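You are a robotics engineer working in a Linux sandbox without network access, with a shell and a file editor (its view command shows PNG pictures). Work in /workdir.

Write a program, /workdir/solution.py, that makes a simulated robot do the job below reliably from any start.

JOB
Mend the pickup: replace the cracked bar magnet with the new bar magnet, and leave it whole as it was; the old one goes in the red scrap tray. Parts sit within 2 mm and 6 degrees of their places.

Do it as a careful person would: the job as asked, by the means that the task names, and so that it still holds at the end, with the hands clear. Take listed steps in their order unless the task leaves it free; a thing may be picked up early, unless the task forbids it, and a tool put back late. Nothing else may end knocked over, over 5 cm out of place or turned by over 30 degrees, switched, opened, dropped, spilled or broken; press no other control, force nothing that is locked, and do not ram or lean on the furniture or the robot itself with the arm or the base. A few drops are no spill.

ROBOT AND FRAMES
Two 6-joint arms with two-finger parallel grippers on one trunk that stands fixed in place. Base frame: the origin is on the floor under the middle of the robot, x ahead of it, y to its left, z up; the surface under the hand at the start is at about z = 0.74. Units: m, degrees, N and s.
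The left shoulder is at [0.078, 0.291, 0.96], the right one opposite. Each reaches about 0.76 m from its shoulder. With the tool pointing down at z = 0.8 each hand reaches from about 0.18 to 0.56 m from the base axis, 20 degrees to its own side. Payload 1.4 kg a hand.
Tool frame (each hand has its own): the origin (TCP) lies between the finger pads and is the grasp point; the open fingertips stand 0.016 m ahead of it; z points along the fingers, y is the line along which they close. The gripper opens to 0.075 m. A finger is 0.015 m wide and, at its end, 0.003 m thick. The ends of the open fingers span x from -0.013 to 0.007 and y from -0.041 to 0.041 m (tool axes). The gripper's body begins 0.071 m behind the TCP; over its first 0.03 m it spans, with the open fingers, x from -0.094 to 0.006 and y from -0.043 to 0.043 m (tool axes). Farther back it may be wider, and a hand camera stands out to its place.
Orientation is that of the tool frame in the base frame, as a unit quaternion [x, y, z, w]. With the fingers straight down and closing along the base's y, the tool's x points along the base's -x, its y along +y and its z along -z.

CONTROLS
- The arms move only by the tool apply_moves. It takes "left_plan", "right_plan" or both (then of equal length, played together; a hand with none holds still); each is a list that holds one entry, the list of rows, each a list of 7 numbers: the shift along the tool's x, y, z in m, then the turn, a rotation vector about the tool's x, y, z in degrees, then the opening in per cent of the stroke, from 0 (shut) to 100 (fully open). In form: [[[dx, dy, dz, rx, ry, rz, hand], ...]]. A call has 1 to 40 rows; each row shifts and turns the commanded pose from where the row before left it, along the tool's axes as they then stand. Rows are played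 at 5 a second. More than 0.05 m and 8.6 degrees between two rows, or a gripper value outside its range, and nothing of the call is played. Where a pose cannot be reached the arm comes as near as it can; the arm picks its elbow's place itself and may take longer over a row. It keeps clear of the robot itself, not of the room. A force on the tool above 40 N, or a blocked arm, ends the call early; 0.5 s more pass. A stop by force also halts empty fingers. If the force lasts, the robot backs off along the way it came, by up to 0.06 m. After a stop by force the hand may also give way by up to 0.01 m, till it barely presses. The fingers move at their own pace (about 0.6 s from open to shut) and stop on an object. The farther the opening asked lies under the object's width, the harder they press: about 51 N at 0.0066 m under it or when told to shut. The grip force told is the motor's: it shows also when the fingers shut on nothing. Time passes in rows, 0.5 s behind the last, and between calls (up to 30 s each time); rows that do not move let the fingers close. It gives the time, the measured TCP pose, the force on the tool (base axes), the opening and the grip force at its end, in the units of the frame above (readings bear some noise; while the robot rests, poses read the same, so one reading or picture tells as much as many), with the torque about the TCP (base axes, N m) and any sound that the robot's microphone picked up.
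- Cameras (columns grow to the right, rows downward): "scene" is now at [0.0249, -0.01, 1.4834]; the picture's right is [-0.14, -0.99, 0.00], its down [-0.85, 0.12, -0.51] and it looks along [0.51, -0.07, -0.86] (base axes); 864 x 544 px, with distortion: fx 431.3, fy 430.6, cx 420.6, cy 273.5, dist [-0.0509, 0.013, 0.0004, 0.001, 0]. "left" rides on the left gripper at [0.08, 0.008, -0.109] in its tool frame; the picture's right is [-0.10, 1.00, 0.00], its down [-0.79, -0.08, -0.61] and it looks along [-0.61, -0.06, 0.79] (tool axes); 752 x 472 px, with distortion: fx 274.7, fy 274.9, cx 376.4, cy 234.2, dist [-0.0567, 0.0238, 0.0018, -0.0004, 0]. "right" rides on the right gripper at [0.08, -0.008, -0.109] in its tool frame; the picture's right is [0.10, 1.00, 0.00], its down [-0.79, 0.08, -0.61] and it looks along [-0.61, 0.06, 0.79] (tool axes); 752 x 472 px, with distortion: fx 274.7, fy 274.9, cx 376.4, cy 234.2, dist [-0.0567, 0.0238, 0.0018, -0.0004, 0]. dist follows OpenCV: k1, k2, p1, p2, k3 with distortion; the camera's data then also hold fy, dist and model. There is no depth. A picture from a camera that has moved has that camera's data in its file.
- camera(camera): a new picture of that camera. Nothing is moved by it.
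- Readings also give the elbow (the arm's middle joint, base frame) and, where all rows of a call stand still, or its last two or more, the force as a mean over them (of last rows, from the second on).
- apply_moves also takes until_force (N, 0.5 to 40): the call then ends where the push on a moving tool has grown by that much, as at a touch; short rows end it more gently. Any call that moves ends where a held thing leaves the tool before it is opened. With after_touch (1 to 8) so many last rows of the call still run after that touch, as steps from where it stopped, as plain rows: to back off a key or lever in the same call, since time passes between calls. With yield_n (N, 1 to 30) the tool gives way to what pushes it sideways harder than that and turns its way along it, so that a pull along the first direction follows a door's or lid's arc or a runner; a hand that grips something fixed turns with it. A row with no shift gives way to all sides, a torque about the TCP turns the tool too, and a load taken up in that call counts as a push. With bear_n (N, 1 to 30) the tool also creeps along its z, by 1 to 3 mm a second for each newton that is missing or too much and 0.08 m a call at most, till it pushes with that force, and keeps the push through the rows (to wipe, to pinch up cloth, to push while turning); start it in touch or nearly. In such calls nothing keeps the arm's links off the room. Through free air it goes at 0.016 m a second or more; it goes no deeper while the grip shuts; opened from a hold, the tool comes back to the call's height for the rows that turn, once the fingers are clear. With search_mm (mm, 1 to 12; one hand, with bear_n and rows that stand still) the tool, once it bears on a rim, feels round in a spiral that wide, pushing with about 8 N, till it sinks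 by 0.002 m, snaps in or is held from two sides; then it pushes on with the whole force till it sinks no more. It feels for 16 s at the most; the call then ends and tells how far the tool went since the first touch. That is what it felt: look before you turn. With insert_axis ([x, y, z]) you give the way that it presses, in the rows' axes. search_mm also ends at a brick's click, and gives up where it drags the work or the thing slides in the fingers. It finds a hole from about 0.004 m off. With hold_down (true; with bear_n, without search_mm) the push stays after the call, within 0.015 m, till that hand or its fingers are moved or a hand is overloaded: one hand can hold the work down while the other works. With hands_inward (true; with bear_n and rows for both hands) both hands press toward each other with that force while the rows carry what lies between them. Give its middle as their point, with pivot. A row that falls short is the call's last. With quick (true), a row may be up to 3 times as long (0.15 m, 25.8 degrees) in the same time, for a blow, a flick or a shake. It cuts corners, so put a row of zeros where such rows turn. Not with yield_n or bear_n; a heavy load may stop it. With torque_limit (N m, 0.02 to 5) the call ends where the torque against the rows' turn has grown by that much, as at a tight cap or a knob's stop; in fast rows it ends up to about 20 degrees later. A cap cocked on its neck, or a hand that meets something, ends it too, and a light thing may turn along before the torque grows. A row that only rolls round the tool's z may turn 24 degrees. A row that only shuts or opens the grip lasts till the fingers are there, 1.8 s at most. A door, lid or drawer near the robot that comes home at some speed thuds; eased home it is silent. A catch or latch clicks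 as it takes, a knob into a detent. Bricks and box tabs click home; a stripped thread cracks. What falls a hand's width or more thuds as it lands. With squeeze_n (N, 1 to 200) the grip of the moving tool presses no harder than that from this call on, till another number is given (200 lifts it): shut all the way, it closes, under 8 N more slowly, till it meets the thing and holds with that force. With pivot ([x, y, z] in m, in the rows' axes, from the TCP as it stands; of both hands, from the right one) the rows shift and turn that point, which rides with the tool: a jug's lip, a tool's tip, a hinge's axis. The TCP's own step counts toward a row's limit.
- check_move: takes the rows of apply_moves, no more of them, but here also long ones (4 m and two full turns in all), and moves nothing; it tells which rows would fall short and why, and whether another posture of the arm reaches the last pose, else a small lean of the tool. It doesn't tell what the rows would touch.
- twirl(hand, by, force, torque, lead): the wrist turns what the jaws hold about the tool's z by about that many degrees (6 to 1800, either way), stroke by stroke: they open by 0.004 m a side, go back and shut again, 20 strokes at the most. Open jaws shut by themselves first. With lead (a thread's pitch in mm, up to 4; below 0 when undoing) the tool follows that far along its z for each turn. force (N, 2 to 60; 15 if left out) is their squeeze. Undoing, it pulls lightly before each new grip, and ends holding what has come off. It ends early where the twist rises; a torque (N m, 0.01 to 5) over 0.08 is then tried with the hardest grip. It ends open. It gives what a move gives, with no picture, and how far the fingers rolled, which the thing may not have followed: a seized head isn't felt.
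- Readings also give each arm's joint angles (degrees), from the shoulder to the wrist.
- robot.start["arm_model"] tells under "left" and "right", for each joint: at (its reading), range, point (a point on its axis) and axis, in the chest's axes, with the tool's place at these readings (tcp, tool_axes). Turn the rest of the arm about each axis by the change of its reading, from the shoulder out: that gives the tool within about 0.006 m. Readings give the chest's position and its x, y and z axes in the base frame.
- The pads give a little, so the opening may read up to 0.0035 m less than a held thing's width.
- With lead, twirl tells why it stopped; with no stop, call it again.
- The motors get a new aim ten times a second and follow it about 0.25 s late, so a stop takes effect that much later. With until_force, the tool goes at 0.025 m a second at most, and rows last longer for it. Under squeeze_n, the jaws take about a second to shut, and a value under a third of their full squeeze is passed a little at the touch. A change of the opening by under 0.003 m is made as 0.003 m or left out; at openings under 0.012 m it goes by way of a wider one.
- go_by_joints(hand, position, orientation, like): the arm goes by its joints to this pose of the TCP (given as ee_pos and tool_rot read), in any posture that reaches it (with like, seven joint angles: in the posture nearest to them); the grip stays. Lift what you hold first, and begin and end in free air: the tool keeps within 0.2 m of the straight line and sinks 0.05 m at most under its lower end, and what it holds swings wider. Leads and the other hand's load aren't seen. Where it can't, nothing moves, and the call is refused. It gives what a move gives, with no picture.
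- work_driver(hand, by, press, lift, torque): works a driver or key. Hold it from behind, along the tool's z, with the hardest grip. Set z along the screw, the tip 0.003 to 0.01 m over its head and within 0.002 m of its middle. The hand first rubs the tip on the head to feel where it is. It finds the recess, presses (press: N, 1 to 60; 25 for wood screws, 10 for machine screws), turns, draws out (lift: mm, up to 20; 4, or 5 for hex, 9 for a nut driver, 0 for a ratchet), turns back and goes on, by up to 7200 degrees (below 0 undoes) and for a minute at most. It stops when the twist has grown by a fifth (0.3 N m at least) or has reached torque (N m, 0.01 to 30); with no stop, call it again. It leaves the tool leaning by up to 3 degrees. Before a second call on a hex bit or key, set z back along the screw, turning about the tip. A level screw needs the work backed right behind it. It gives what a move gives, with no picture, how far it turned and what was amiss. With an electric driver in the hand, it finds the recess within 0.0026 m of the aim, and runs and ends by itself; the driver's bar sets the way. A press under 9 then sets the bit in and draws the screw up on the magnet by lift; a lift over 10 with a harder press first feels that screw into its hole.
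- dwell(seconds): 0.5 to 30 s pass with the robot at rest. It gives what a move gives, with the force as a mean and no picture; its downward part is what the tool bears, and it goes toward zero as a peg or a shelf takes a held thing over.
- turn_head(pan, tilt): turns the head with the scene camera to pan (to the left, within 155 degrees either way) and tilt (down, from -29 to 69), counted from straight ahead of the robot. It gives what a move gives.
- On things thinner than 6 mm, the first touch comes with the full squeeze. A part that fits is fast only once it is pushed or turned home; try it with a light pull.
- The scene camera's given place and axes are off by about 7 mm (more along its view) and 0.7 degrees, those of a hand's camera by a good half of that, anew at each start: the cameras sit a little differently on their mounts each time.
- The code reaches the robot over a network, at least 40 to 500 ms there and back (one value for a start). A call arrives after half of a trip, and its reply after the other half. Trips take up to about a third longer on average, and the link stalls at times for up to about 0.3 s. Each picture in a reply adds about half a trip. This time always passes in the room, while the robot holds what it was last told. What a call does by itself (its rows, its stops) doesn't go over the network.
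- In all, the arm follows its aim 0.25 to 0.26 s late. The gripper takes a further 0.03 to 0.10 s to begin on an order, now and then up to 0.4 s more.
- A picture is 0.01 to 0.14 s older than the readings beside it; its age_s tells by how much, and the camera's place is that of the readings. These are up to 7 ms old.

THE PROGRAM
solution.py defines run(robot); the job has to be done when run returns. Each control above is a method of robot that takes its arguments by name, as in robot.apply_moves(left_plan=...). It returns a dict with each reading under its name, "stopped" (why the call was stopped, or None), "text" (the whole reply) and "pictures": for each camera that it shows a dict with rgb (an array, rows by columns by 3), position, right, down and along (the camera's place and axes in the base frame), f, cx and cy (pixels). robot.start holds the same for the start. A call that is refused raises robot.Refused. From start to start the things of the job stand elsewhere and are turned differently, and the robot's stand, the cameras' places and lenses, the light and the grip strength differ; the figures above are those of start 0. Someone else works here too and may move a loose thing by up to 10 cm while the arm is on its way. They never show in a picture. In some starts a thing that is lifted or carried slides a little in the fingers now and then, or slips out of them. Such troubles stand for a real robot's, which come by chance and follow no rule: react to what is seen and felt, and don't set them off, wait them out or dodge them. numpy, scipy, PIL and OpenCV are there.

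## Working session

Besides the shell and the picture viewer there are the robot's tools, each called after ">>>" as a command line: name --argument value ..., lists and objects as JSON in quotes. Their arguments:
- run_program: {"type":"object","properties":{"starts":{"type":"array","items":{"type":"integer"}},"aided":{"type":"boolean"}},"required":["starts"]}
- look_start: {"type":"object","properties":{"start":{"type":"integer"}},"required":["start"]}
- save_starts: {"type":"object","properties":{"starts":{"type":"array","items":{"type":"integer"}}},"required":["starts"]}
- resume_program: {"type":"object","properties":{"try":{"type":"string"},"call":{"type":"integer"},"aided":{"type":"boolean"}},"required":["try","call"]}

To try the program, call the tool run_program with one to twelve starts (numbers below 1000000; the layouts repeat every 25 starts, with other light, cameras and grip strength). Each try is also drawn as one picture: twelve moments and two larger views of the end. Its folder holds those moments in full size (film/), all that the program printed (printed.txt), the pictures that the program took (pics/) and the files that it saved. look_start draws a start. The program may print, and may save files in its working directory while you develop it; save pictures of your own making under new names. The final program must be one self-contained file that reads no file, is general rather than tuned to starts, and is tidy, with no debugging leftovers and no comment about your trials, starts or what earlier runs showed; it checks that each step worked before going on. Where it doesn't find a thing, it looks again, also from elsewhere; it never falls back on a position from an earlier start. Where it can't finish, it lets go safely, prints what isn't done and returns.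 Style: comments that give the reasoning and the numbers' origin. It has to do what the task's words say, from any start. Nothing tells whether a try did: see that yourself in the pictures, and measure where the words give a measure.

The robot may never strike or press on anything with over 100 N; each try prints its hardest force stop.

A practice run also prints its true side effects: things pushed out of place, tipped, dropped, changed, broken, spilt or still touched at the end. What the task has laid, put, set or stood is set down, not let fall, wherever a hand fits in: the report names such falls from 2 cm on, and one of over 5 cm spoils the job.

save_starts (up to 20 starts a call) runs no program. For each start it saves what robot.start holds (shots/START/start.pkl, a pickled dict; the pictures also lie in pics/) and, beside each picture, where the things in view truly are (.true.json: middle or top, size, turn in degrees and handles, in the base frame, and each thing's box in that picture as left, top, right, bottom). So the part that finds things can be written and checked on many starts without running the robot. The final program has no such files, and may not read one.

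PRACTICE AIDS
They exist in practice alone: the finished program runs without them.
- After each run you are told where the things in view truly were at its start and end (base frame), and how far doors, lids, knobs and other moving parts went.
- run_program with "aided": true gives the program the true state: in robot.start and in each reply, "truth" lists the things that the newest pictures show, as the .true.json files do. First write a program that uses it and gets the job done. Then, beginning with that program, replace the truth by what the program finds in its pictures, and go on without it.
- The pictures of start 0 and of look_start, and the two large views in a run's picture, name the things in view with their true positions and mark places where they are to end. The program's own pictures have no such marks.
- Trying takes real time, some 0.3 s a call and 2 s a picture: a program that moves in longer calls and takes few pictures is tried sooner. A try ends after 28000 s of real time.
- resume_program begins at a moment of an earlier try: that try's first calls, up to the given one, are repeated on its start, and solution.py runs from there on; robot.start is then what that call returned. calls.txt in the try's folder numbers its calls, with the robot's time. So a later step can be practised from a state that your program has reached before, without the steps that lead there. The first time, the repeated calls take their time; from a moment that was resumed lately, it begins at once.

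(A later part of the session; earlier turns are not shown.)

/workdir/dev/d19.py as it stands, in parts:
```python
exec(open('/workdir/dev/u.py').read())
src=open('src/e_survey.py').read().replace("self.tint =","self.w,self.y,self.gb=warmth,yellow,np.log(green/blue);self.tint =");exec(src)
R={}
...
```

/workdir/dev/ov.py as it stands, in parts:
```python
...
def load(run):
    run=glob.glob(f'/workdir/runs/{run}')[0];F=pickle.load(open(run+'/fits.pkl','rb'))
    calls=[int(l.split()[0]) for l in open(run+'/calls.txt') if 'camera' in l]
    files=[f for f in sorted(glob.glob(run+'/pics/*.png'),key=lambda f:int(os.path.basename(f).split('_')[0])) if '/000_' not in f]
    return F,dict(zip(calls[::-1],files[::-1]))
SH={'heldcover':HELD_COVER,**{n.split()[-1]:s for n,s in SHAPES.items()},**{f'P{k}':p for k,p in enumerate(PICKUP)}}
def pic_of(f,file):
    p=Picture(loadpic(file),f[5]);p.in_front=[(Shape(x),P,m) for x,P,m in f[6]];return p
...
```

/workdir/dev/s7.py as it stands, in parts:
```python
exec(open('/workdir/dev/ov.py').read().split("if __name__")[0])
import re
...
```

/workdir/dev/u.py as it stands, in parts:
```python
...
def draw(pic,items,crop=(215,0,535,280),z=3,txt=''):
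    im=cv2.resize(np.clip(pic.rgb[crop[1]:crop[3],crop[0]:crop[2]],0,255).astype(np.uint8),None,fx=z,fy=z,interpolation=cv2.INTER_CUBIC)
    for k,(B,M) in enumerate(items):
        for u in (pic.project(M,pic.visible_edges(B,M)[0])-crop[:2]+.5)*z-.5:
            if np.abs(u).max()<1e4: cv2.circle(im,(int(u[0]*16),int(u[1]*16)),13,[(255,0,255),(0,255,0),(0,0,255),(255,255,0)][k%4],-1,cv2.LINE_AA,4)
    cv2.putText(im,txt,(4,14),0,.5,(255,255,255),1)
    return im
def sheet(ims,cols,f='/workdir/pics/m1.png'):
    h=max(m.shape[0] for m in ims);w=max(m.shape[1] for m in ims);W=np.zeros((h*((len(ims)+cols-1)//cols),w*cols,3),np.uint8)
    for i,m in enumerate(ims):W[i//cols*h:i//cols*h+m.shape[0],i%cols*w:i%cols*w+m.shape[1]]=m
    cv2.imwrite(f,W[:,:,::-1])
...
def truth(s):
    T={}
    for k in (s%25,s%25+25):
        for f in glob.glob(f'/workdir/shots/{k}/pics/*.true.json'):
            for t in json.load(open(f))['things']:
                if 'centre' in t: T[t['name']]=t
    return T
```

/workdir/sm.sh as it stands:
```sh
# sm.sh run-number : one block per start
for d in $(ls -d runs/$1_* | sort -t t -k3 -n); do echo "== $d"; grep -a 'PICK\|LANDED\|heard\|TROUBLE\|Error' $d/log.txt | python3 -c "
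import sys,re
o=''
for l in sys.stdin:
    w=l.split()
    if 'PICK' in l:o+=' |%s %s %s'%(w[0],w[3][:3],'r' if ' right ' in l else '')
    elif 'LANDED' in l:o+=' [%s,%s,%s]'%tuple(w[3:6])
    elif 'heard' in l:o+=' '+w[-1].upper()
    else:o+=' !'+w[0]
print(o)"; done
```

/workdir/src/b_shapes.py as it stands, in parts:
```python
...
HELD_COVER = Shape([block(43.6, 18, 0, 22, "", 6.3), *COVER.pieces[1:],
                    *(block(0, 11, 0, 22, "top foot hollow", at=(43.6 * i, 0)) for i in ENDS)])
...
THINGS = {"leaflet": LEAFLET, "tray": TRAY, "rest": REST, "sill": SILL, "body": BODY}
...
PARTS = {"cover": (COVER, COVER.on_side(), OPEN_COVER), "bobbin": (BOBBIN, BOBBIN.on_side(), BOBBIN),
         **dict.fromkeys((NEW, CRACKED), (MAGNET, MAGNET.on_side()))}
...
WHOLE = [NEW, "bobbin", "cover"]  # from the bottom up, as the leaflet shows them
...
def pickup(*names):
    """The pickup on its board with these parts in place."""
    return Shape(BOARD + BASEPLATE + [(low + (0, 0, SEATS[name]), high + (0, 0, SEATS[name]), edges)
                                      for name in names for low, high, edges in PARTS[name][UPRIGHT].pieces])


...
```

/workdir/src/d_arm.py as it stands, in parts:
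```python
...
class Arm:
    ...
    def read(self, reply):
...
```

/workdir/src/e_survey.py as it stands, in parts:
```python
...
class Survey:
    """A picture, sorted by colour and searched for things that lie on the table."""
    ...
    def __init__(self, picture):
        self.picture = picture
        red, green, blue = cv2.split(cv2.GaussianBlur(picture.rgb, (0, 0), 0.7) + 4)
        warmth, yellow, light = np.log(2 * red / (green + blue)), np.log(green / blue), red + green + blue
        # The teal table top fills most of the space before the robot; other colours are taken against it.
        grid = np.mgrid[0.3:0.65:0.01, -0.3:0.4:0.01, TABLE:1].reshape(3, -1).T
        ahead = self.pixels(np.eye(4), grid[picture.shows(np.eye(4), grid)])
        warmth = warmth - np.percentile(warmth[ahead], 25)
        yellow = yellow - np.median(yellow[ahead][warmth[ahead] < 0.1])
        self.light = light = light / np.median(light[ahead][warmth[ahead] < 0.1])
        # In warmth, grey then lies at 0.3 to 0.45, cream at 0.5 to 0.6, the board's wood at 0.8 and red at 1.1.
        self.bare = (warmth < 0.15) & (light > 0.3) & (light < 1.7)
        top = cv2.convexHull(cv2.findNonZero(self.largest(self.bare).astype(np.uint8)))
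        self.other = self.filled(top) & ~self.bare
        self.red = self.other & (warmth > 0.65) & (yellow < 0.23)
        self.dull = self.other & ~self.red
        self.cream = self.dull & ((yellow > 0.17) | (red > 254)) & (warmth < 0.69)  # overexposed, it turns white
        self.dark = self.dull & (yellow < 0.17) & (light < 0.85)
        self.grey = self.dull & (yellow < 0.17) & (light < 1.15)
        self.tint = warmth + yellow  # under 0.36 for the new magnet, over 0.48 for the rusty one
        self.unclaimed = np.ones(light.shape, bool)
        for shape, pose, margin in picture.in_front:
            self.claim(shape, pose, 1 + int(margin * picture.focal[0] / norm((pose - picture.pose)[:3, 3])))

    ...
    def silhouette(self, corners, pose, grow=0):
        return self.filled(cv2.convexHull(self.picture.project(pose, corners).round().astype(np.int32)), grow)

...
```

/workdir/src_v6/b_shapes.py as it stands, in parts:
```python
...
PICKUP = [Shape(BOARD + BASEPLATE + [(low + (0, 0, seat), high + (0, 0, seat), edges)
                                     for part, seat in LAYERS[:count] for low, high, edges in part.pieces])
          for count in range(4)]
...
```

```bash
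cd /workdir; sh sm.sh 050; awk '$1>=66 && $1<=116' runs/050_start63/log.txt | grep -v ' see ' | cut -c1-190
```

```text
== runs/050_start43
 |4 cov  POP |35 bob  |63 cra  |93 cra r |125 new r |155 new  [0.3,0.4,-0.0] |192 bob  [1.0,-0.2,-1.5] |229 cov  [0.1,0.5,0.5] SNAP
== runs/050_start55
 |4 cov  POP |36 bob  |70 cra  |98 cra r |129 new  [-0.5,0.1,-0.4] |163 bob  [0.5,-0.2,-0.2] |199 cov  [-1.7,-1.6,1.1] SNAP
== runs/050_start57
 |4 cov  POP |38 bob  |66 cra r |102 new r [-0.2,0.5,0.0] |140 bob  [-0.1,-0.5,-0.4] |176 cov  [-0.2,-0.2,0.9] SNAP
== runs/050_start61
 |4 cov  POP |37 bob  |65 cra  |96 cra r |130 new  [0.4,-0.5,-0.4] |166 bob  [0.9,0.4,-0.2] |201 cov  [-0.4,0.1,0.8] SNAP
== runs/050_start62
 |4 cov  POP |37 bob  |72 cra  |100 cra r |131 new  [-0.0,-0.4,0.0] |172 bob  [0.7,-0.2,-1.4] |213 cov  [0.1,0.2,1.3] SNAP
== runs/050_start63
 |4 cov  POP |39 bob  |73 cra  |99 cra r !114 !115 !116 !117 !118 !119 !120 !121 !122 !123 !124 !125 !126
== runs/050_start64
 |4 cov  POP |40 bob  |68 cra  |96 cra r |128 new  [0.2,-0.1,-0.2] |164 bob  [1.0,0.2,-0.0] |207 cov  [-0.4,0.2,0.8] SNAP
== runs/050_start65
 |4 cov  POP |36 bob  |64 cra  |91 cra r |121 new  [0.2,0.6,0.2] |162 bob  [-0.4,0.2,-0.2] !209 !219 !229 !242 !252 |268 bob  |298 bob  [0.4,0.5,-0.2] |332 cov  [0.2,0.4,0.3] SNAP
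== runs/050_start66
 |4 cov  POP |36 bob  |64 cra  |91 cra r |121 new  [0.0,0.3,-0.2] |163 bob  [0.4,-0.2,-1.4] |199 cov  [-0.3,0.5,0.8] SNAP
== runs/050_start67
 |4 cov  POP |35 bob  |66 cra  |94 cra r |128 new r |156 new  [0.3,-0.0,-0.3] |196 bob  [0.0,0.8,-0.1] |233 cov  [-0.2,0.1,0.7] SNAP
== runs/050_start68
 |4 cov  POP |37 bob  |66 cra  |94 cra r |126 new r |151 new  [0.0,0.3,-0.4] |187 bob  [-0.0,0.7,-0.3] |221 cov  [-0.1,0.2,0.9] SNAP |267 cra r |311 cra r
== runs/050_start69
 |4 cov  POP |37 bob  |73 cra r |106 new  [-0.2,-0.1,0.1] |142 bob  [1.1,0.0,-1.4] !180 !186 !192 !198 !204 !210 !216 !222 !228 !234 !240 !246 !252
 66   117     nudge  -1.6  -1.3  -5.5 |  -0.3  -1.3  -0.0  left  -0.9   1.7  -0.8 |  -0.2  -1.2   0.1  F   0.7  -0.1   0.1
 67   119     nudge   1.4   2.0  -5.3 |  -0.2  -1.2   0.1  left  -0.2  -0.0  -1.4 |   0.2  -0.6  -0.2  F   1.7  -0.2   2.9
 68   121     nudge  -0.2  -0.0  -5.9 |   0.2  -0.6  -0.2  left  -0.2  -0.0  -5.4 |   0.2  -0.6  -0.2  F   2.1  -0.4   4.4
 69   123     nudge  -0.2  -0.0  -9.9 |   0.2  -0.6  -0.2  left  -0.6   0.3  -9.7 |   0.2  -0.1  -0.2  F   1.1  -1.1   6.8
 71   126   grip 43.1 -> 43.5
 72   128     move    0.6   0.0  31.3 |   0.0  -0.0   0.0  left  -3.1   0.2  -0.3 |  -0.1   0.4  -0.1  F   0.2  -1.2  -1.3
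 73   128 TRANSFER cracked magnet -> tray
 73   128 PICK cracked magnet left lean 10 ends False off 0 way 0 at 542.3 193.4 769.5  -0.0  -0.0 -90.3
 74   141   grip 21.3 -> 23.5
 74   141   travel left err  -0.8  16.9  -0.9   2.4   2.7  -3.4
 79   150     nudge  -0.6   0.1  -9.0 |  -0.6   0.1  -0.0  left  -0.3  -0.1   3.8 |  -0.6   0.3  -0.0  F   1.2  -0.4   0.1
 80   150   steer -3.5 0.1 h24 y0.0 | 1.6 0.4 h12 y0.0  m0.69 tilt   0.4  -0.2 elbow 57
 81   152     nudge  -9.0   1.5 -16.6 |  -0.4   0.2  -0.0  left  -0.2   3.0  -1.9 |  -0.5  -0.7   0.4  F  -0.2   0.0   2.4
 82   154     nudge   2.0   2.6  -6.4 |  -0.5  -0.7   0.4  left   1.0  -0.2  -6.1 |  -0.3  -0.1   0.2  F   1.0  -0.6   2.9
 83   156     nudge   1.0  -0.2 -10.6 |  -0.3  -0.1   0.2  left   1.2  -0.4 -10.5 |  -0.1   0.7  -0.1  F   1.1  -0.6   5.9
 84   157   grip 0.0 -> 11.6
 87   162     move    0.0   0.0  30.5 |   0.0  -0.0   0.0  left  -2.0   0.2  -0.1 |   0.4   0.6   0.0  F   0.3  -0.6  -1.7
 88   162 LAY 440.0 120.0 740.0   0.0   0.0   0.0
 88   162   travel left err  -2.1  12.7  -2.2   4.1   2.1  -3.6
 93   175     nudge  -0.2   1.8  -5.0 |  -0.4  -1.0   0.1  left   0.9  -2.1   1.0 |  -0.7  -1.3  -0.3  F   1.4  -0.2  -0.1
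 94   177     nudge   2.9  -3.0  -3.5 |  -0.7  -1.3  -0.3  left   3.8  -1.3  -1.8 |  -0.6  -1.4   0.1  F   0.5  -0.3   4.5
 95   179     nudge   3.8  -1.3  -6.3 |  -0.6  -1.4   0.1  left   2.3  -2.8  -5.4 |  -0.4  -1.0  -0.1  F  -0.4  -1.7   7.3
 97   182   grip 21.3 -> 21.6
 98   184     move    0.0  -0.2  25.6 |   0.0   0.0  -0.0  left  -1.6  -0.4   0.3 |   0.0  -0.1  -0.2  F  -0.3   0.4  -1.2
 99   184 TRANSFER cracked magnet -> tray
 99   184 PICK cracked magnet right lean 25 ends False off 0 way 0 at 434.8 122.1 740.0   0.0   0.0  -0.1
100   190   grip 21.3 -> 21.1
100   190   travel left err  -2.1  12.7  -5.4   4.1   2.1  -3.6
101   196   travel right err   3.1  12.2   9.5  -1.2   2.1  -1.7
106   211     nudge  10.6   7.3  -4.0 |  -1.8   2.1   0.1  left   3.2   3.2  11.2 |  -2.8   3.5  -0.3  F   0.0  -1.0  -0.9
108   213     nudge   1.9   1.5  -0.1 |  -2.8   3.5  -0.4  left   0.2   0.2   1.8 |  -3.3   3.7  -0.1  F   1.4   1.6   0.2
109   213   steer -14.4 2.4 h17 y-0.1 | -2.4 0.3 h6 y0.4 | -0.6 -0.6 h4 y0.2  m0.55 tilt   3.3  -3.7 elbow 35
110   216     nudge  -3.0  -2.2  -9.4 |  -3.3   3.7  -0.2  left  -0.9   0.7  -1.6 |  -2.9   3.1  -0.0  F   1.1   1.4   0.4
111   218     nudge   0.7   2.3  -6.1 |  -2.9   3.1  -0.0  left   1.6  -1.7  -0.9 |  -3.5   3.4   0.1  F   1.5   2.2   1.3
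112   220     nudge   1.6  -1.7  -5.4 |  -3.5   3.4   0.1  left   0.9   2.0   1.2 |  -3.1   3.2   0.4  F   0.4   1.2   0.3
113   221   grip 0.0 -> 0.0
114   223 TROUBLE the fingers missed the cracked magnet
115   224   grip 4.0 -> 4.1
115   224 TROUBLE the right arm does not reach [0.488 0.124 0.84 ]
116   225   grip 8.1 -> 8.1
116   225 TROUBLE the right arm does not reach [0.488 0.124 0.84 ]
```

```bash
cd /workdir; cat dev/ov.py; awk '$1>=101 && $1<=110' runs/050_start63/log.txt | grep ' see ' | cut -c1-190;  awk '$1>=174 && $1<=193' runs/050_start69/log.txt | cut -c1-150; cat runs/0{43,44,49,50}_*/log.txt | grep '  see ' | awk '{print $4,$5}' | python3 -c "
import sys,numpy as np,collections
D=collections.defaultdict(list)
for l in sys.stdin:n,v=l.split();D[n].append(float(v))
for n,v in D.items():print(n,len(v),np.histogram(v,[0,.4,.48,.55,.62,.7,.8,1.01])[0])"
```

```text
# ov.py run cols zoom call[:crop]...
exec(open('/workdir/dev/u.py').read())
def load(run):
    run=glob.glob(f'/workdir/runs/{run}')[0];F=pickle.load(open(run+'/fits.pkl','rb'))
    calls=[int(l.split()[0]) for l in open(run+'/calls.txt') if 'camera' in l]
    files=[f for f in sorted(glob.glob(run+'/pics/*.png'),key=lambda f:int(os.path.basename(f).split('_')[0])) if '/000_' not in f]
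    return F,dict(zip(calls[::-1],files[::-1]))
SH={'heldcover':HELD_COVER,**{n.split()[-1]:s for n,s in SHAPES.items()},**{f'P{k}':p for k,p in enumerate(PICKUP)}}
def pic_of(f,file):
    p=Picture(loadpic(file),f[5]);p.in_front=[(Shape(x),P,m) for x,P,m in f[6]];return p
if __name__=='__main__':
    F,files=load(sys.argv[1]);ims=[];z=float(sys.argv[3])
    for a in sys.argv[4:]:
        c,*cr=a.split(':');c=int(c);cr=tuple(map(int,cr[0].split(','))) if cr else (235,40,515,320)
        fs=[f for f in F if f[0] and int(f[0].split('_')[0])==c]
        p=Picture(loadpic(files[c]));im=draw(p,[],cr,z,f'{c} '+' '.join('%s %.2f'%(f[1],f[4]) for f in fs))
        for k,f in enumerate(fs):
            p=pic_of(f,files[c]);B=SH[f[1]] if f[7] is None else Shape(f[7]);it=[(B,f[3])]
            L=[p.project(f[3],p.visible_edges(B,f[3])[0])]
            if k==0 and p.in_front and p.size[0]<800:
                B,P,_=p.in_front[0];keep=p.in_front;p.in_front=[];L.append(p.project(P,p.visible_edges(B,P)[0]))
            for j,U in enumerate(L):
                for u in (U-cr[:2]+.5)*z-.5:
                    if np.abs(u).max()<1e4: cv2.circle(im,(int(u[0]*16),int(u[1]*16)),13,(255,255,0) if j else [(255,0,255),(0,255,0),(0,0,255)][k%3],-1,cv2.LINE_AA,4)
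        ims.append(im)
    sheet(ims,int(sys.argv[2]))
103   205       see magnet  0.37   0.0  -1.1   0.1  -0.0  -0.0   1.5
103   205       see magnet  0.70  38.9  -3.6  50.2  -0.0   0.0   0.2
175   318   grip 43.1 -> 43.5
176   320     move   -0.0   0.0  31.3 |   0.0  -0.0   0.0  left  -3.5  -0.9   0.5 |   0.4   0.7  -0.2  F  -0.7   0.3  -1.1
177   320       see P2      0.68  -0.5   0.1   0.5  -0.3   0.6  -0.0
177   320   in seat bobbin 0.39
177   320 INSPECT bobbin 499.8  34.1 776.0  -0.0  -0.0 -90.4
177   320   travel left err   3.4   3.2  -0.9   0.5  -0.8  -1.1
179   328   grip 75.0 -> 74.5
180   328       see P1      0.42   2.0   1.9  -0.4   2.3  -0.2  -0.3
180   328       see P1      0.42   2.0   1.9  -0.4   2.3  -0.2  -0.3
180   328 TROUBLE the left hand does not see the pickup where it was
180   328   travel left err   3.4   3.2  -0.9   0.5  -0.8  -1.1
183   338 ODD 
183   338 SURVEY body 0 0 0; pickup 500 34 -90; leaflet 565 131 -89; tray 466 -230 176; rest 427 -138 -90; new magnet 500 34 -90; bobbin 809 -228 -92;
183   338 INSPECT bobbin 808.9 -227.6 740.0  -0.0  -0.0 -92.4
183   338   travel left err   3.4   3.2  -0.9   0.5  -0.8  -1.1
185   352   grip 75.0 -> 74.5
186   352       see P1      0.41   1.8   1.4  -1.1   2.4  -0.1  -0.4
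186   352       see P1      0.41   1.8   1.5  -1.1   2.5  -0.1  -0.4
186   352 TROUBLE the left hand does not see the pickup where it was
186   352   travel left err   3.4   3.2  -0.9   0.5  -0.8  -1.1
189   361 ODD 
189   361 SURVEY body 0 0 0; pickup 500 34 -90; leaflet 565 131 -89; tray 466 -230 176; rest 427 -138 -90; new magnet 500 34 -90; bobbin 809 -229 -89;
189   361 INSPECT bobbin 809.1 -228.6 740.0   0.0   0.0 -88.9
189   361   travel left err   3.4   3.2  -0.9   0.5  -0.8  -1.1
191   375   grip 75.0 -> 74.5
192   375       see P1      0.42   1.9   1.4  -1.0   2.5  -0.1  -0.4
192   375       see P1      0.42   1.9   1.5  -1.0   2.6  -0.1  -0.4
192   375 TROUBLE the left hand does not see the pickup where it was
192   375   travel left err   3.4   3.2  -0.9   0.5  -0.8  -1.1
fingers 96 [ 0  0  0  0  0  5 91]
P3 349 [  3   1   0   0  20 132 193]
heldcover 55 [ 0  0  1 10 20  8 16]
cover 145 [  0   0   0   0   2  37 106]
P2 311 [  0   0   1  34  71 152  53]
bobbin 155 [ 2  2  7 14 19 56 55]
P1 277 [  0  26  10   8  17 107 109]
magnet 302 [  5   0   6   8  25  59 199]
tray 93 [ 0  0  0  3 11 70  9]
P0 91 [ 0  0  0  0  8 36 47]
```

```bash
cd /workdir; python3 - <<'EOF'
p='dev/ov.py';s=open(p).read()
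s=s.replace("SH={'heldcover':HELD_COVER,**{n.split()[-1]:s for n,s in SHAPES.items()},**{f'P{k}':p for k,p in enumerate(PICKUP)}}",
"SH={'heldcover':HELD_COVER,**THINGS,**{n.split()[-1]+('','/side','/down')[k]:p for n,v in PARTS.items() for k,p in enumerate(v)},**{f'P{k}':pickup(*WHOLE[:k]) for k in range(4)}}")
s=s.replace("        for k,f in enumerate(fs):","        for k,f in enumerate(fs[:3]):")
open(p,'w').write(s)
EOF
python3 dev/ov.py 050_start63 2 1.3 103:100,0,650,380 109:100,0,650,380; cp pics/m1.png pics/m2.png;  python3 dev/ov.py 050_start69 2 1.6 177:150,0,600,380 180:150,0,600,380
```

```text
(no output)
```

View /workdir/pics/m2.png

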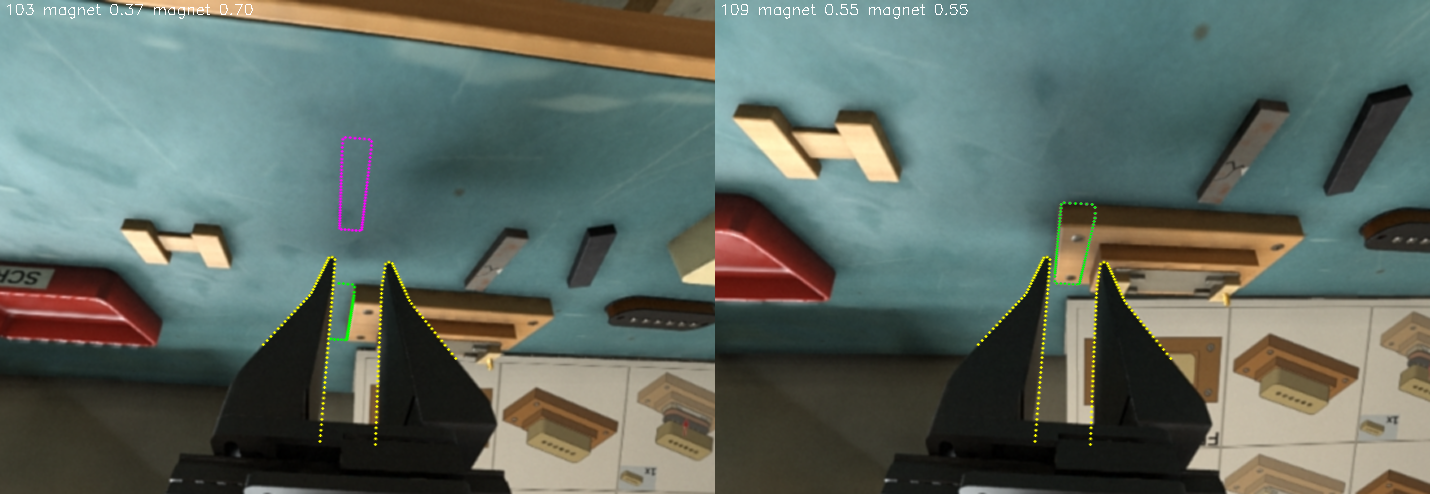

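View /workdir/pics/m1.png

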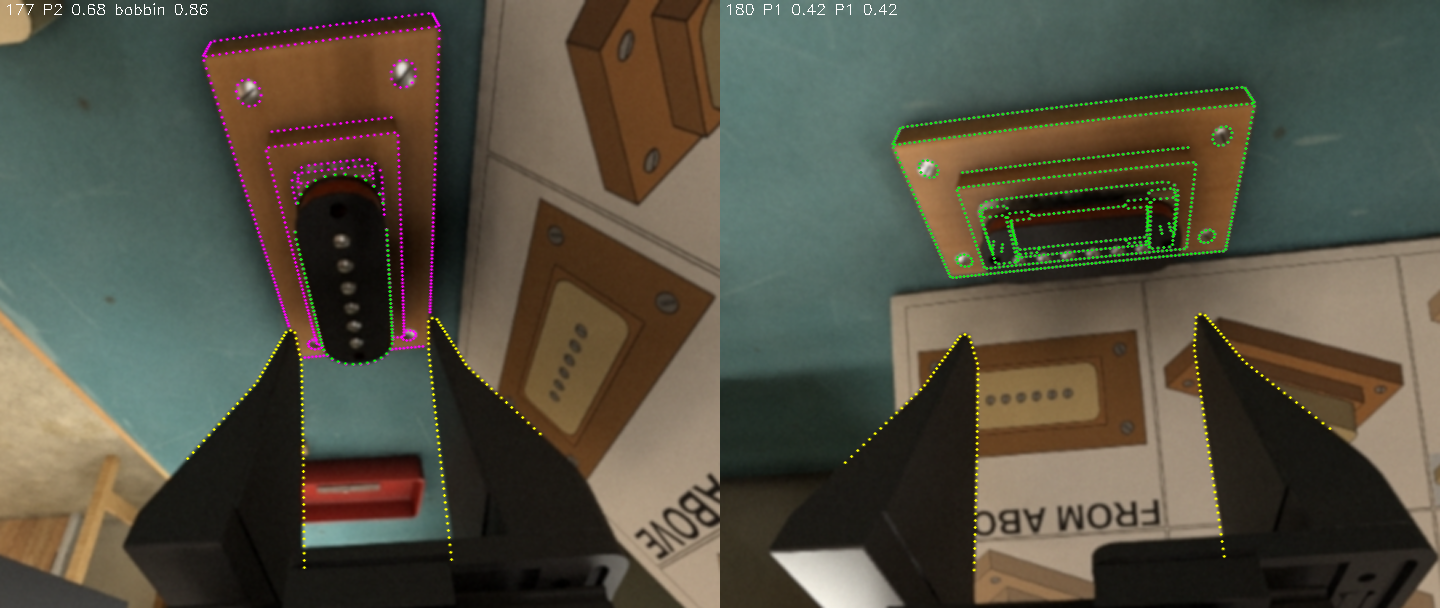

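```bash
cd /workdir; cat > dev/d20.py <<'EOF'
__name__='x';exec(open('/workdir/dev/ov.py').read())
src=open('src/e_survey.py').read().replace("self.tint =","self.w,self.y=warmth,yellow;self.tint =");exec(src)
ims=[]
for a in sys.argv[1:]:
    run,c=a.split(':');F,files=load(run);f=[f for f in F if f[0] and int(f[0].split('_')[0])==int(c)]
    p=pic_of(f[-1],files[int(c)]);V=Survey(p);m=V.silhouette(SH[f[-1][1]].corners,f[-1][3])&V.unclaimed
    print(a,f[-1][1],*[np.percentile(x[m],[10,30,50,70,90]) for x in(V.w,V.y,V.light)],'other %.2f red %.2f'%(V.other[m].mean(),V.red[m].mean()))
    ims.append(draw(p,[],(0,0,752,472),.8,a))
    p.rgb=p.rgb*.3+120*np.dstack([V.red|V.cream,V.cream|V.grey,V.dark])+30*V.bare[...,None];ims.append(draw(p,[],(0,0,752,472),.8))
sheet(ims,2)
EOF
grep -a 'in seat' runs/050*/log.txt | awk '{print $(NF-1),$NF}' | sort | awk '{a[$1]=a[$1]" "$2}END{for(k in a)print k,a[k]}'; python3 dev/d20.py 050_start69:177;  awk '$1>=196 && $1<=268' runs/050_start65/log.txt | grep -v ' see \|nudge\|travel\| move \|grip\|ODD' | cut -c1-250; echo;  awk '$1>=258' runs/050_start68/log.txt | grep -v ' see \|nudge\|travel\| move \|grip\|ODD' | cut -c1-250
```

```text
bobbin  0.01 0.39 0.44 0.45 0.45 0.46 0.46 0.46 0.46 0.47 0.47 0.50 0.59 0.68 0.69 0.69 0.71 0.72 0.75 0.76 0.77
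magnet  0.00 0.00 0.38 0.51 0.56 0.57 0.58 0.58 0.60 0.62 0.66 0.67 0.70 0.71
cover  0.16 0.67 0.74 0.80 0.84 0.84 0.85 0.86 0.88 0.88 0.88
050_start69:177 bobbin [  0.38   0.41   0.43   0.47   0.81] [  0.06   0.10   0.13   0.17   0.40] [  0.14   0.17   0.19   0.22   0.36] other 0.67 red 0.01
197   378   steer 1.8 -0.6 h24 y-0.1 | -2.4 0.2 h9 y0.0 | 0.6 0.4 h13 y0.0 | 0.2 0.0 h-1 y-0.0 | -1.2 0.0 h22 y-0.1 | -2.2 0.2 h13 y0.0 | 0.6 0.3 h7 y0.0  m0.80 tilt   0.5   0.8 elbow 49
202   386   LANDED  -0.4   0.2  -0.2  -0.1   0.6   0.0 TRUE 545.0 131.0 z 42.0 yaw -90.0 tilt 0.0
206   392   in seat bobbin 0.01
206   392 INSPECT bobbin 542.6 130.8 776.0   0.0   0.0 -89.8
209   400   in seat bobbin 0.44
209   400 MADE OUT bobbin merit 0.67 way 0 570.7 138.1 740.0   0.0   0.0 -89.9 TRUE 545.0 131.0 z 42.0 yaw -90.0 tilt 0.0
209   400 TRANSFER bobbin -> pickup
209   400 TROUBLE neither hand can get at the bobbin
216   427 SURVEY body 0 0 0; pickup 543 131 -90; leaflet 644 279 -88; tray 554 -159 -90; rest 473 -39 -90; new magnet 543 131 -90; bobbin 571 138 -90; cover 449 259 -90; sill 545 132 -90
216   427 INSPECT bobbin 570.7 138.1 740.0   0.0   0.0 -89.9
219   441   in seat bobbin 0.46
219   441 MADE OUT bobbin merit 0.64 way 0 561.0 121.3 754.4  -5.2   6.2 -89.4 TRUE 545.0 131.0 z 42.0 yaw -90.0 tilt 0.0
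219   441 TRANSFER bobbin -> table
219   441 TROUBLE neither hand can get at the bobbin
226   469 SURVEY body 0 0 0; pickup 543 131 -90; leaflet 644 279 -88; tray 554 -159 -89; rest 473 -39 -90; new magnet 543 131 -90; bobbin 561 121 -90; cover 449 260 -90; sill 545 132 -90
226   469 INSPECT bobbin 561.0 121.3 754.4  -5.2   6.2 -89.4
229   483   in seat bobbin 0.45
229   483 MADE OUT bobbin merit 0.65 way 0 571.8 139.9 740.0   0.0   0.0 -89.8 TRUE 545.0 131.0 z 42.0 yaw -90.0 tilt 0.0
229   483 TRANSFER bobbin -> pickup
229   483 TROUBLE neither hand can get at the bobbin
236   510 SURVEY body 0 0 0; pickup 543 131 -90; leaflet 644 279 -88; tray 554 -160 -90; rest 473 -39 -90; new magnet 543 131 -90; bobbin 572 140 -90; cover 448 260 -90; sill 545 132 -90
236   510 INSPECT bobbin 571.8 139.9 740.0   0.0   0.0 -89.8
239   524   in seat bobbin 0.46
239   524 MADE OUT bobbin merit 0.59 way 0 561.5 120.6 753.4  -2.5   6.6 -88.0 TRUE 545.0 131.0 z 42.0 yaw -90.0 tilt 0.0
242   531   in seat bobbin 0.47
242   531 MADE OUT bobbin merit 0.61 way 0 560.5 121.3 753.9  -3.2   6.6 -88.3 TRUE 545.0 131.0 z 42.0 yaw -90.0 tilt 0.0
242   531 TRANSFER bobbin -> table
242   531 TROUBLE neither hand can get at the bobbin
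249   559 SURVEY body 0 0 0; pickup 543 131 -90; leaflet 644 278 -88; tray 554 -160 -90; rest 473 -39 -90; new magnet 543 131 -90; bobbin 561 121 -88; cover 448 259 -90; sill 545 132 -90
249   559 INSPECT bobbin 560.5 121.3 753.9  -3.2   6.6 -88.3
252   573   in seat bobbin 0.45
252   573 MADE OUT bobbin merit 0.65 way 0 571.3 120.9 740.0   0.0   0.0 -89.9 TRUE 545.0 131.0 z 42.0 yaw -90.0 tilt 0.0
252   573 TRANSFER bobbin -> pickup
252   573 TROUBLE neither hand can get at the bobbin
259   602 SURVEY body 0 0 0; pickup 543 131 -90; leaflet 644 279 -88; tray 554 -159 -90; rest 473 -39 -90; new magnet 543 131 -90; bobbin 571 121 -90; cover 449 259 -90; sill 545 132 -90
259   602 INSPECT bobbin 571.3 120.9 740.0   0.0   0.0 -89.9
262   617   in seat bobbin 0.46
262   617 MADE OUT bobbin merit 0.51 way 0 550.8 133.4 766.4   2.4  -5.3 -90.9 TRUE 545.0 131.0 z 42.0 yaw -90.0 tilt 0.0
265   623   in seat bobbin 0.50
265   623 MADE OUT bobbin merit 0.50 way 0 542.6 130.8 776.0   0.0   0.0 -89.8 TRUE 545.0 131.0 z 42.0 yaw -90.0 tilt 0.0
268   635   in seat bobbin 0.59
268   635 MADE OUT bobbin merit 0.72 way 0 537.9 114.7 765.2   2.6  -2.5 -89.8 TRUE 545.0 131.0 z 42.0 yaw -90.0 tilt 0.0
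268   635 TRANSFER bobbin -> table
268   635 PICK bobbin left lean 10 ends False off 0 way 0 at 537.9 114.7 765.2   2.6  -2.5 -89.8

260   506   in seat cover 0.86
267   529 SURVEY body 0 0 0; pickup 508 121 -91; leaflet 622 234 -91; tray 521 -175 -89; rest 434 -53 -90; new magnet 508 121 -91; bobbin 508 121 -91; cover 508 121 -91; sill 510 119 -91; cracked magnet 533 -171 -178
267   529 TRANSFER cracked magnet -> tray
267   529 PICK cracked magnet right lean 35 ends False off 0 way 0 at 533.2 -171.0 740.0  -0.0  -0.0 -178.2
280   563   steer 4.0 1.3 h24 y0.7 | 4.3 0.2 h21 y-0.1 | -4.0 -0.4 h16 y0.4 | -3.0 0.7 h11 y0.3 | -0.1 -0.2 h7 y-0.1  m0.75 tilt  -0.7   2.2 elbow 101
288   576       SLID  -5.5   0.9   2.0   0.2  -5.1   1.1 0.84 TRUE 528.0 -155.0 z 28.0 yaw 1.0 tilt 1.0
288   576 LAY 521.1 -174.5 744.0  -0.0  -0.0 -179.3
293   586 LAY 430.0 -300.0 740.0  -0.0  -0.0 -179.0
311   624 SURVEY body 0 0 0; pickup 508 121 -91; leaflet 624 236 -90; tray 533 -174 -89; rest 435 -52 -90; new magnet 508 121 -91; bobbin 508 121 -91; cover 508 121 -91; sill 510 119 -91; cracked magnet 457 -298 179
311   624 TRANSFER cracked magnet -> tray
311   624 PICK cracked magnet right lean 30 ends False off 0 way 0 at 456.7 -298.4 740.0   0.0   0.0 179.0
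320   653   steer 2.6 0.5 h24 y0.2 | -2.4 -1.1 h15 y0.3 | -0.5 1.3 h5 y0.8  m0.83 tilt  -0.4   3.9 elbow 124
327   664 LAY 532.8 -173.6 744.0  -0.0  -0.0 -178.7
344   699 SURVEY body 0 0 0; pickup 508 121 -91; leaflet 624 236 -90; tray 537 -172 -89; rest 435 -52 -90; new magnet 508 121 -91; bobbin 508 121 -91; cover 508 121 -91; sill 510 119 -91
344   699 END cpu 103
```

View /workdir/pics/m1.png

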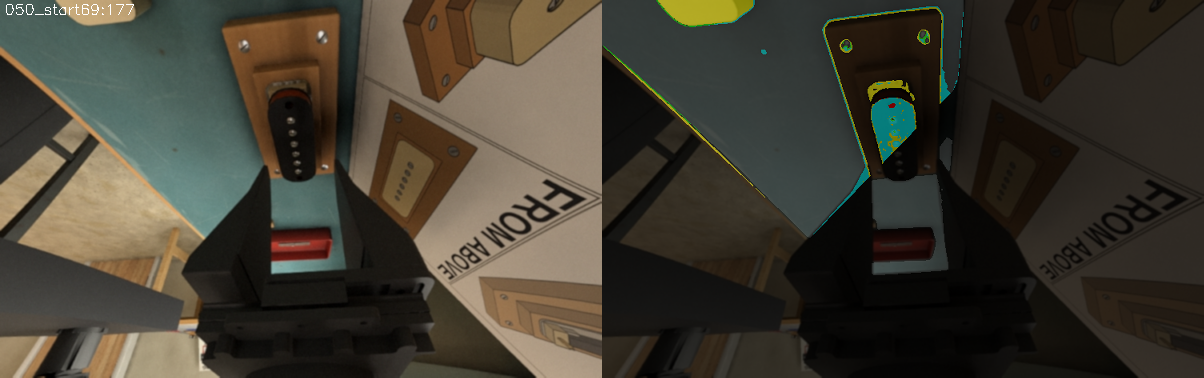

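```bash
cd /workdir; awk '$1>=261 && $1<=294' runs/050_start68/log.txt | grep -v 'ODD' | cut -c1-150; sed -n '288,296p' runs/050_start68/calls.txt;  awk '$1>=326 && $1<=344' runs/050_start68/log.txt | cut -c1-150; python3 - <<'EOF'
import pickle
T=pickle.load(open('/workdir/runs/050_start68/truth.pkl','rb'));l=None
for k,v in T.items():
    t=v.get('red scrap tray')
    if t and t['centre']!=l:print(k,t['centre']);l=t['centre']
EOF
```

```text
267   529 SURVEY body 0 0 0; pickup 508 121 -91; leaflet 622 234 -91; tray 521 -175 -89; rest 434 -53 -90; new magnet 508 121 -91; bobbin 508 121 -91;
267   529 TRANSFER cracked magnet -> tray
267   529 PICK cracked magnet right lean 35 ends False off 0 way 0 at 533.2 -171.0 740.0  -0.0  -0.0 -178.2
268   544   grip 21.3 -> 21.6
268   544   travel right err  12.1 -15.7  -6.2   2.8   0.5  -0.5
270   550       see magnet  0.88   4.7  -1.9  -4.6  -0.0   0.0  -0.8
273   556     nudge  -5.2  -2.8  -4.0 |   1.0  -2.8  -0.7  left  -3.1   1.2  -1.5 |   1.1  -3.7   0.4  F  -0.8   0.2   0.7
275   558     nudge  -5.8  -1.8  -4.0 |   1.1  -3.7   0.1  left   2.1  -0.5   1.2 |   2.0  -4.9  -0.6  F   0.3  -0.1   1.4
277   560     nudge   2.0   1.0  -4.0 |   2.0  -4.9  -0.4  left   1.2   0.2   0.4 |   1.5  -3.8  -0.2  F   0.1  -0.9   1.1
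279   563     nudge   0.8  -0.5  -5.2 |   1.5  -3.8  -0.3  left  -1.5   2.2  -0.5 |   0.7  -2.2   0.5  F   0.1   0.5   0.7
280   563   steer 4.0 1.3 h24 y0.7 | 4.3 0.2 h21 y-0.1 | -4.0 -0.4 h16 y0.4 | -3.0 0.7 h11 y0.3 | -0.1 -0.2 h7 y-0.1  m0.75 tilt  -0.7   2.2 elbow 101
281   566     nudge  -5.1  -1.2 -11.8 |   0.7  -2.2   0.1  left   0.2  -2.8  -0.3 |   0.1  -0.1  -0.2  F   1.2   1.1   1.2
282   568     nudge   2.4  -2.2  -4.8 |   0.1  -0.1  -0.2  left  -4.8  -1.4  -3.8 |  -0.8   3.7   0.0  F   0.7   1.0   4.4
283   570     nudge  -4.8  -1.4  -8.3 |  -0.8   3.7   0.0  left  -9.2  -2.0  -7.6 |  -2.4   9.1   0.6  F  -1.2   1.1   4.7
284   572   grip 0.0 -> 11.7
286   574       see magnet  0.24   5.2  -0.8  -0.0   0.0   1.3   0.0
287   576     move    0.0   0.0  20.0 |  -0.0   0.0   0.0  left  -1.2   0.0  -1.2 |  -0.3   0.8   0.2  F   1.4   0.4  -1.7
288   576       SLID  -5.5   0.9   2.0   0.2  -5.1   1.1 0.84 TRUE 528.0 -155.0 z 28.0 yaw 1.0 tilt 1.0
288   576 LAY 521.1 -174.5 744.0  -0.0  -0.0 -179.3
288   576   travel right err  12.2 -15.7  -3.1   2.8   0.6  -0.5
291   581       see tray    0.60  -3.0   8.7  -4.7   0.4  -0.0  -0.4
291   581       see tray    0.61  -3.5   8.6  -4.6   0.4  -0.2  -0.8
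292   585     move    8.1   1.4 -30.9 |  -0.2  -0.8  -1.4  left   3.2   1.5   3.3 |   0.2  -0.1  -0.3  F  -1.0  -1.6   1.1
293   586 LAY 430.0 -300.0 740.0  -0.0  -0.0 -179.0
293   586   travel right err   4.1 -19.7   1.5   3.0   1.0   0.2
288 576.5 s camera
289 579.0 s apply_moves
290 581.2 s apply_moves
291 581.4 s camera
292 584.6 s apply_moves
293 586.3 s apply_moves
294 588.6 s apply_moves
295 592.3 s apply_moves
296 594.5 s apply_moves
326   664     move    0.0   0.0  20.0 |   0.0  -0.0   0.0  left  -2.3  -0.8  -2.8 |  -0.1   1.2   0.1  F   0.0  -0.3  -1.1
327   664 LAY 532.8 -173.6 744.0  -0.0  -0.0 -178.7
327   664   travel right err   4.1 -19.7   3.8   3.0   0.9   0.2
329   668       see tray    0.74   1.4  -9.7   2.8  -0.4   0.2   0.6
330   671     move   -8.5   0.1 -20.5 |   0.5   0.2   0.6  left  -0.4  -0.3  -1.8 |   0.3  -0.5   0.2  F   0.5  -0.2   0.8
332   676     nudge  -2.5   1.2  -5.6 |   0.3  -2.0   0.1  left   1.7  -2.3  -0.3 |   0.4  -1.9  -0.6  F   0.4  -0.3  -0.1
333   678     nudge   3.8  -1.7  -4.8 |   0.4  -1.9  -0.6  left   0.7  -0.5   0.1 |  -0.1  -0.2  -0.4  F  -0.1   0.2   1.0
334   680     nudge   0.7  -0.5  -4.4 |  -0.1  -0.2  -0.4  left  -0.7  -1.1  -4.1 |  -0.5   0.3  -0.2  F  -0.5   0.5   5.3
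335   682     nudge  -0.7  -1.1  -8.6 |  -0.5   0.3  -0.2  left  -4.4  -2.0  -8.2 |  -1.4   2.9  -0.1  F  -0.7   0.2   5.7
337   685   grip 21.3 -> 21.6
338   687     move    0.0  -0.7  25.6 |   0.0   0.0  -0.0  left  -2.6  -1.3  -1.2 |  -0.2   0.5   0.2  F  -0.8   0.8  -2.0
339   687       see magnet  0.84  -0.7   0.3  -0.0  -0.0   0.0   0.2
340   689   grip 25.6 -> 25.5
341   692     move    0.0  -1.4  52.9 |  -0.0   0.0   0.0  left   1.6   0.5   1.5 |   0.3  -0.2  -0.3  F   0.1  -0.1  -1.5
341   692   travel right err  13.4 -17.9   1.0   2.8   0.5  -0.4
344   699 ODD 
344   699 SURVEY body 0 0 0; pickup 508 121 -91; leaflet 624 236 -90; tray 537 -172 -89; rest 435 -52 -90; new magnet 508 121 -91; bobbin 508 121 -91;
344   699 END cpu 103
4 [0.505, -0.16, 0.752]
126 [0.509, -0.159, 0.752]
286 [0.52, -0.157, 0.752]
339 [0.525, -0.155, 0.752]
```

```bash
cd /workdir; python3 - <<'EOF'
import glob,re,numpy as np
S=[]
for f in glob.glob('runs/049*/log.txt')+glob.glob('runs/050*/log.txt'):
    cur=[];pre=None;last=0;ctx=''
    for l in open(f):
        w=l.replace('|',' ').split()
        if len(w)<3 or not w[0].isdigit():continue
        if w[2] in('PICK','LAY','INSERT'):ctx=w[2]
        if w[2]=='nudge':
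            v=[float(x) for x in re.findall(r'-?\d+\.\d',l)];n=int(w[0])
            if cur and n!=last+1:
                if len(cur)>1:S.append((ctx0,f[5:16],last,cur))
                cur=[]
            ctx0=ctx;cur.append((v[2],-v[8],v[14],np.hypot(v[9]-v[3],v[10]-v[4])));last=n
free=[]
for c,f,n,s in S:
    s=np.array(s);f0=min(s[0,2],1)
    for k in range(len(s)):
        if k+1<len(s) and s[k+1,1]<3 and s[k+1,2]<3:free.append((s[k,1],s[k,2],s[k,3]))
free=np.array(free);print(len(S),len(free));print(np.percentile(free,[1,50,90,99,100],axis=0).round(1),np.percentile(free[:,0]+free[:,1],[50,90,99,100]))
for c,f,n,s in S:
    if c=='LAY' and np.array(s)[-1,3]>2:print(c,f,n,' | '.join('lag %.1f F %.1f t%.1f'%x[1:] for x in s))
EOF
```

```text
272 103
[[-3.6 -0.9  0. ]
 [ 0.1  0.4  0.4]
 [ 2.1  1.2  1. ]
 [ 3.4  2.4  1.5]
 [ 3.9  2.7  2.6]] [0.5  2.8  4.79 6.  ]
LAY 049_start58 92 lag -0.7 F 0.5 t0.3 | lag 1.2 F 1.2 t3.1 | lag 5.1 F 3.2 t4.3
LAY 049_start58 101 lag -0.5 F -0.1 t1.2 | lag 3.4 F 3.4 t1.5 | lag 7.3 F 6.1 t3.0
LAY 049_start58 134 lag 1.2 F 0.7 t0.7 | lag 0.4 F 2.4 t2.5 | lag 4.0 F 3.0 t2.2 | lag 7.8 F 4.0 t4.6
LAY 049_start56 116 lag 1.4 F 0.1 t0.2 | lag 1.5 F 1.3 t1.9 | lag 5.4 F 5.1 t1.9 | lag 9.8 F 4.0 t2.7
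LAY 050_start68 122 lag -0.1 F 0.9 t0.1 | lag 1.9 F 3.5 t1.8 | lag 6.0 F 5.2 t1.7 | lag 9.7 F 5.8 t4.0
LAY 050_start67 124 lag 0.9 F 1.3 t0.3 | lag 1.0 F 2.8 t1.8 | lag 5.0 F 4.6 t2.2 | lag 8.8 F 3.7 t2.7
LAY 050_start67 152 lag 0.7 F 3.0 t1.8 | lag 4.4 F 4.4 t3.0 | lag 9.3 F 4.7 t6.9
LAY 050_start61 126 lag -1.4 F 1.0 t0.2 | lag 2.1 F 3.5 t1.4 | lag 5.5 F 5.1 t1.0 | lag 9.4 F 6.5 t2.1
LAY 050_start43 121 lag -1.0 F 0.2 t0.0 | lag 0.8 F 1.1 t1.9 | lag 5.1 F 4.5 t1.3 | lag 8.7 F 7.3 t2.8
LAY 050_start57 98 lag -0.9 F -0.9 t0.9 | lag 0.5 F 1.3 t2.3 | lag 4.7 F 5.2 t2.0 | lag 9.2 F 5.7 t5.8
LAY 050_start62 127 lag -0.3 F 0.9 t1.5 | lag 1.8 F 1.4 t4.8 | lag 12.7 F -0.1 t11.8
```

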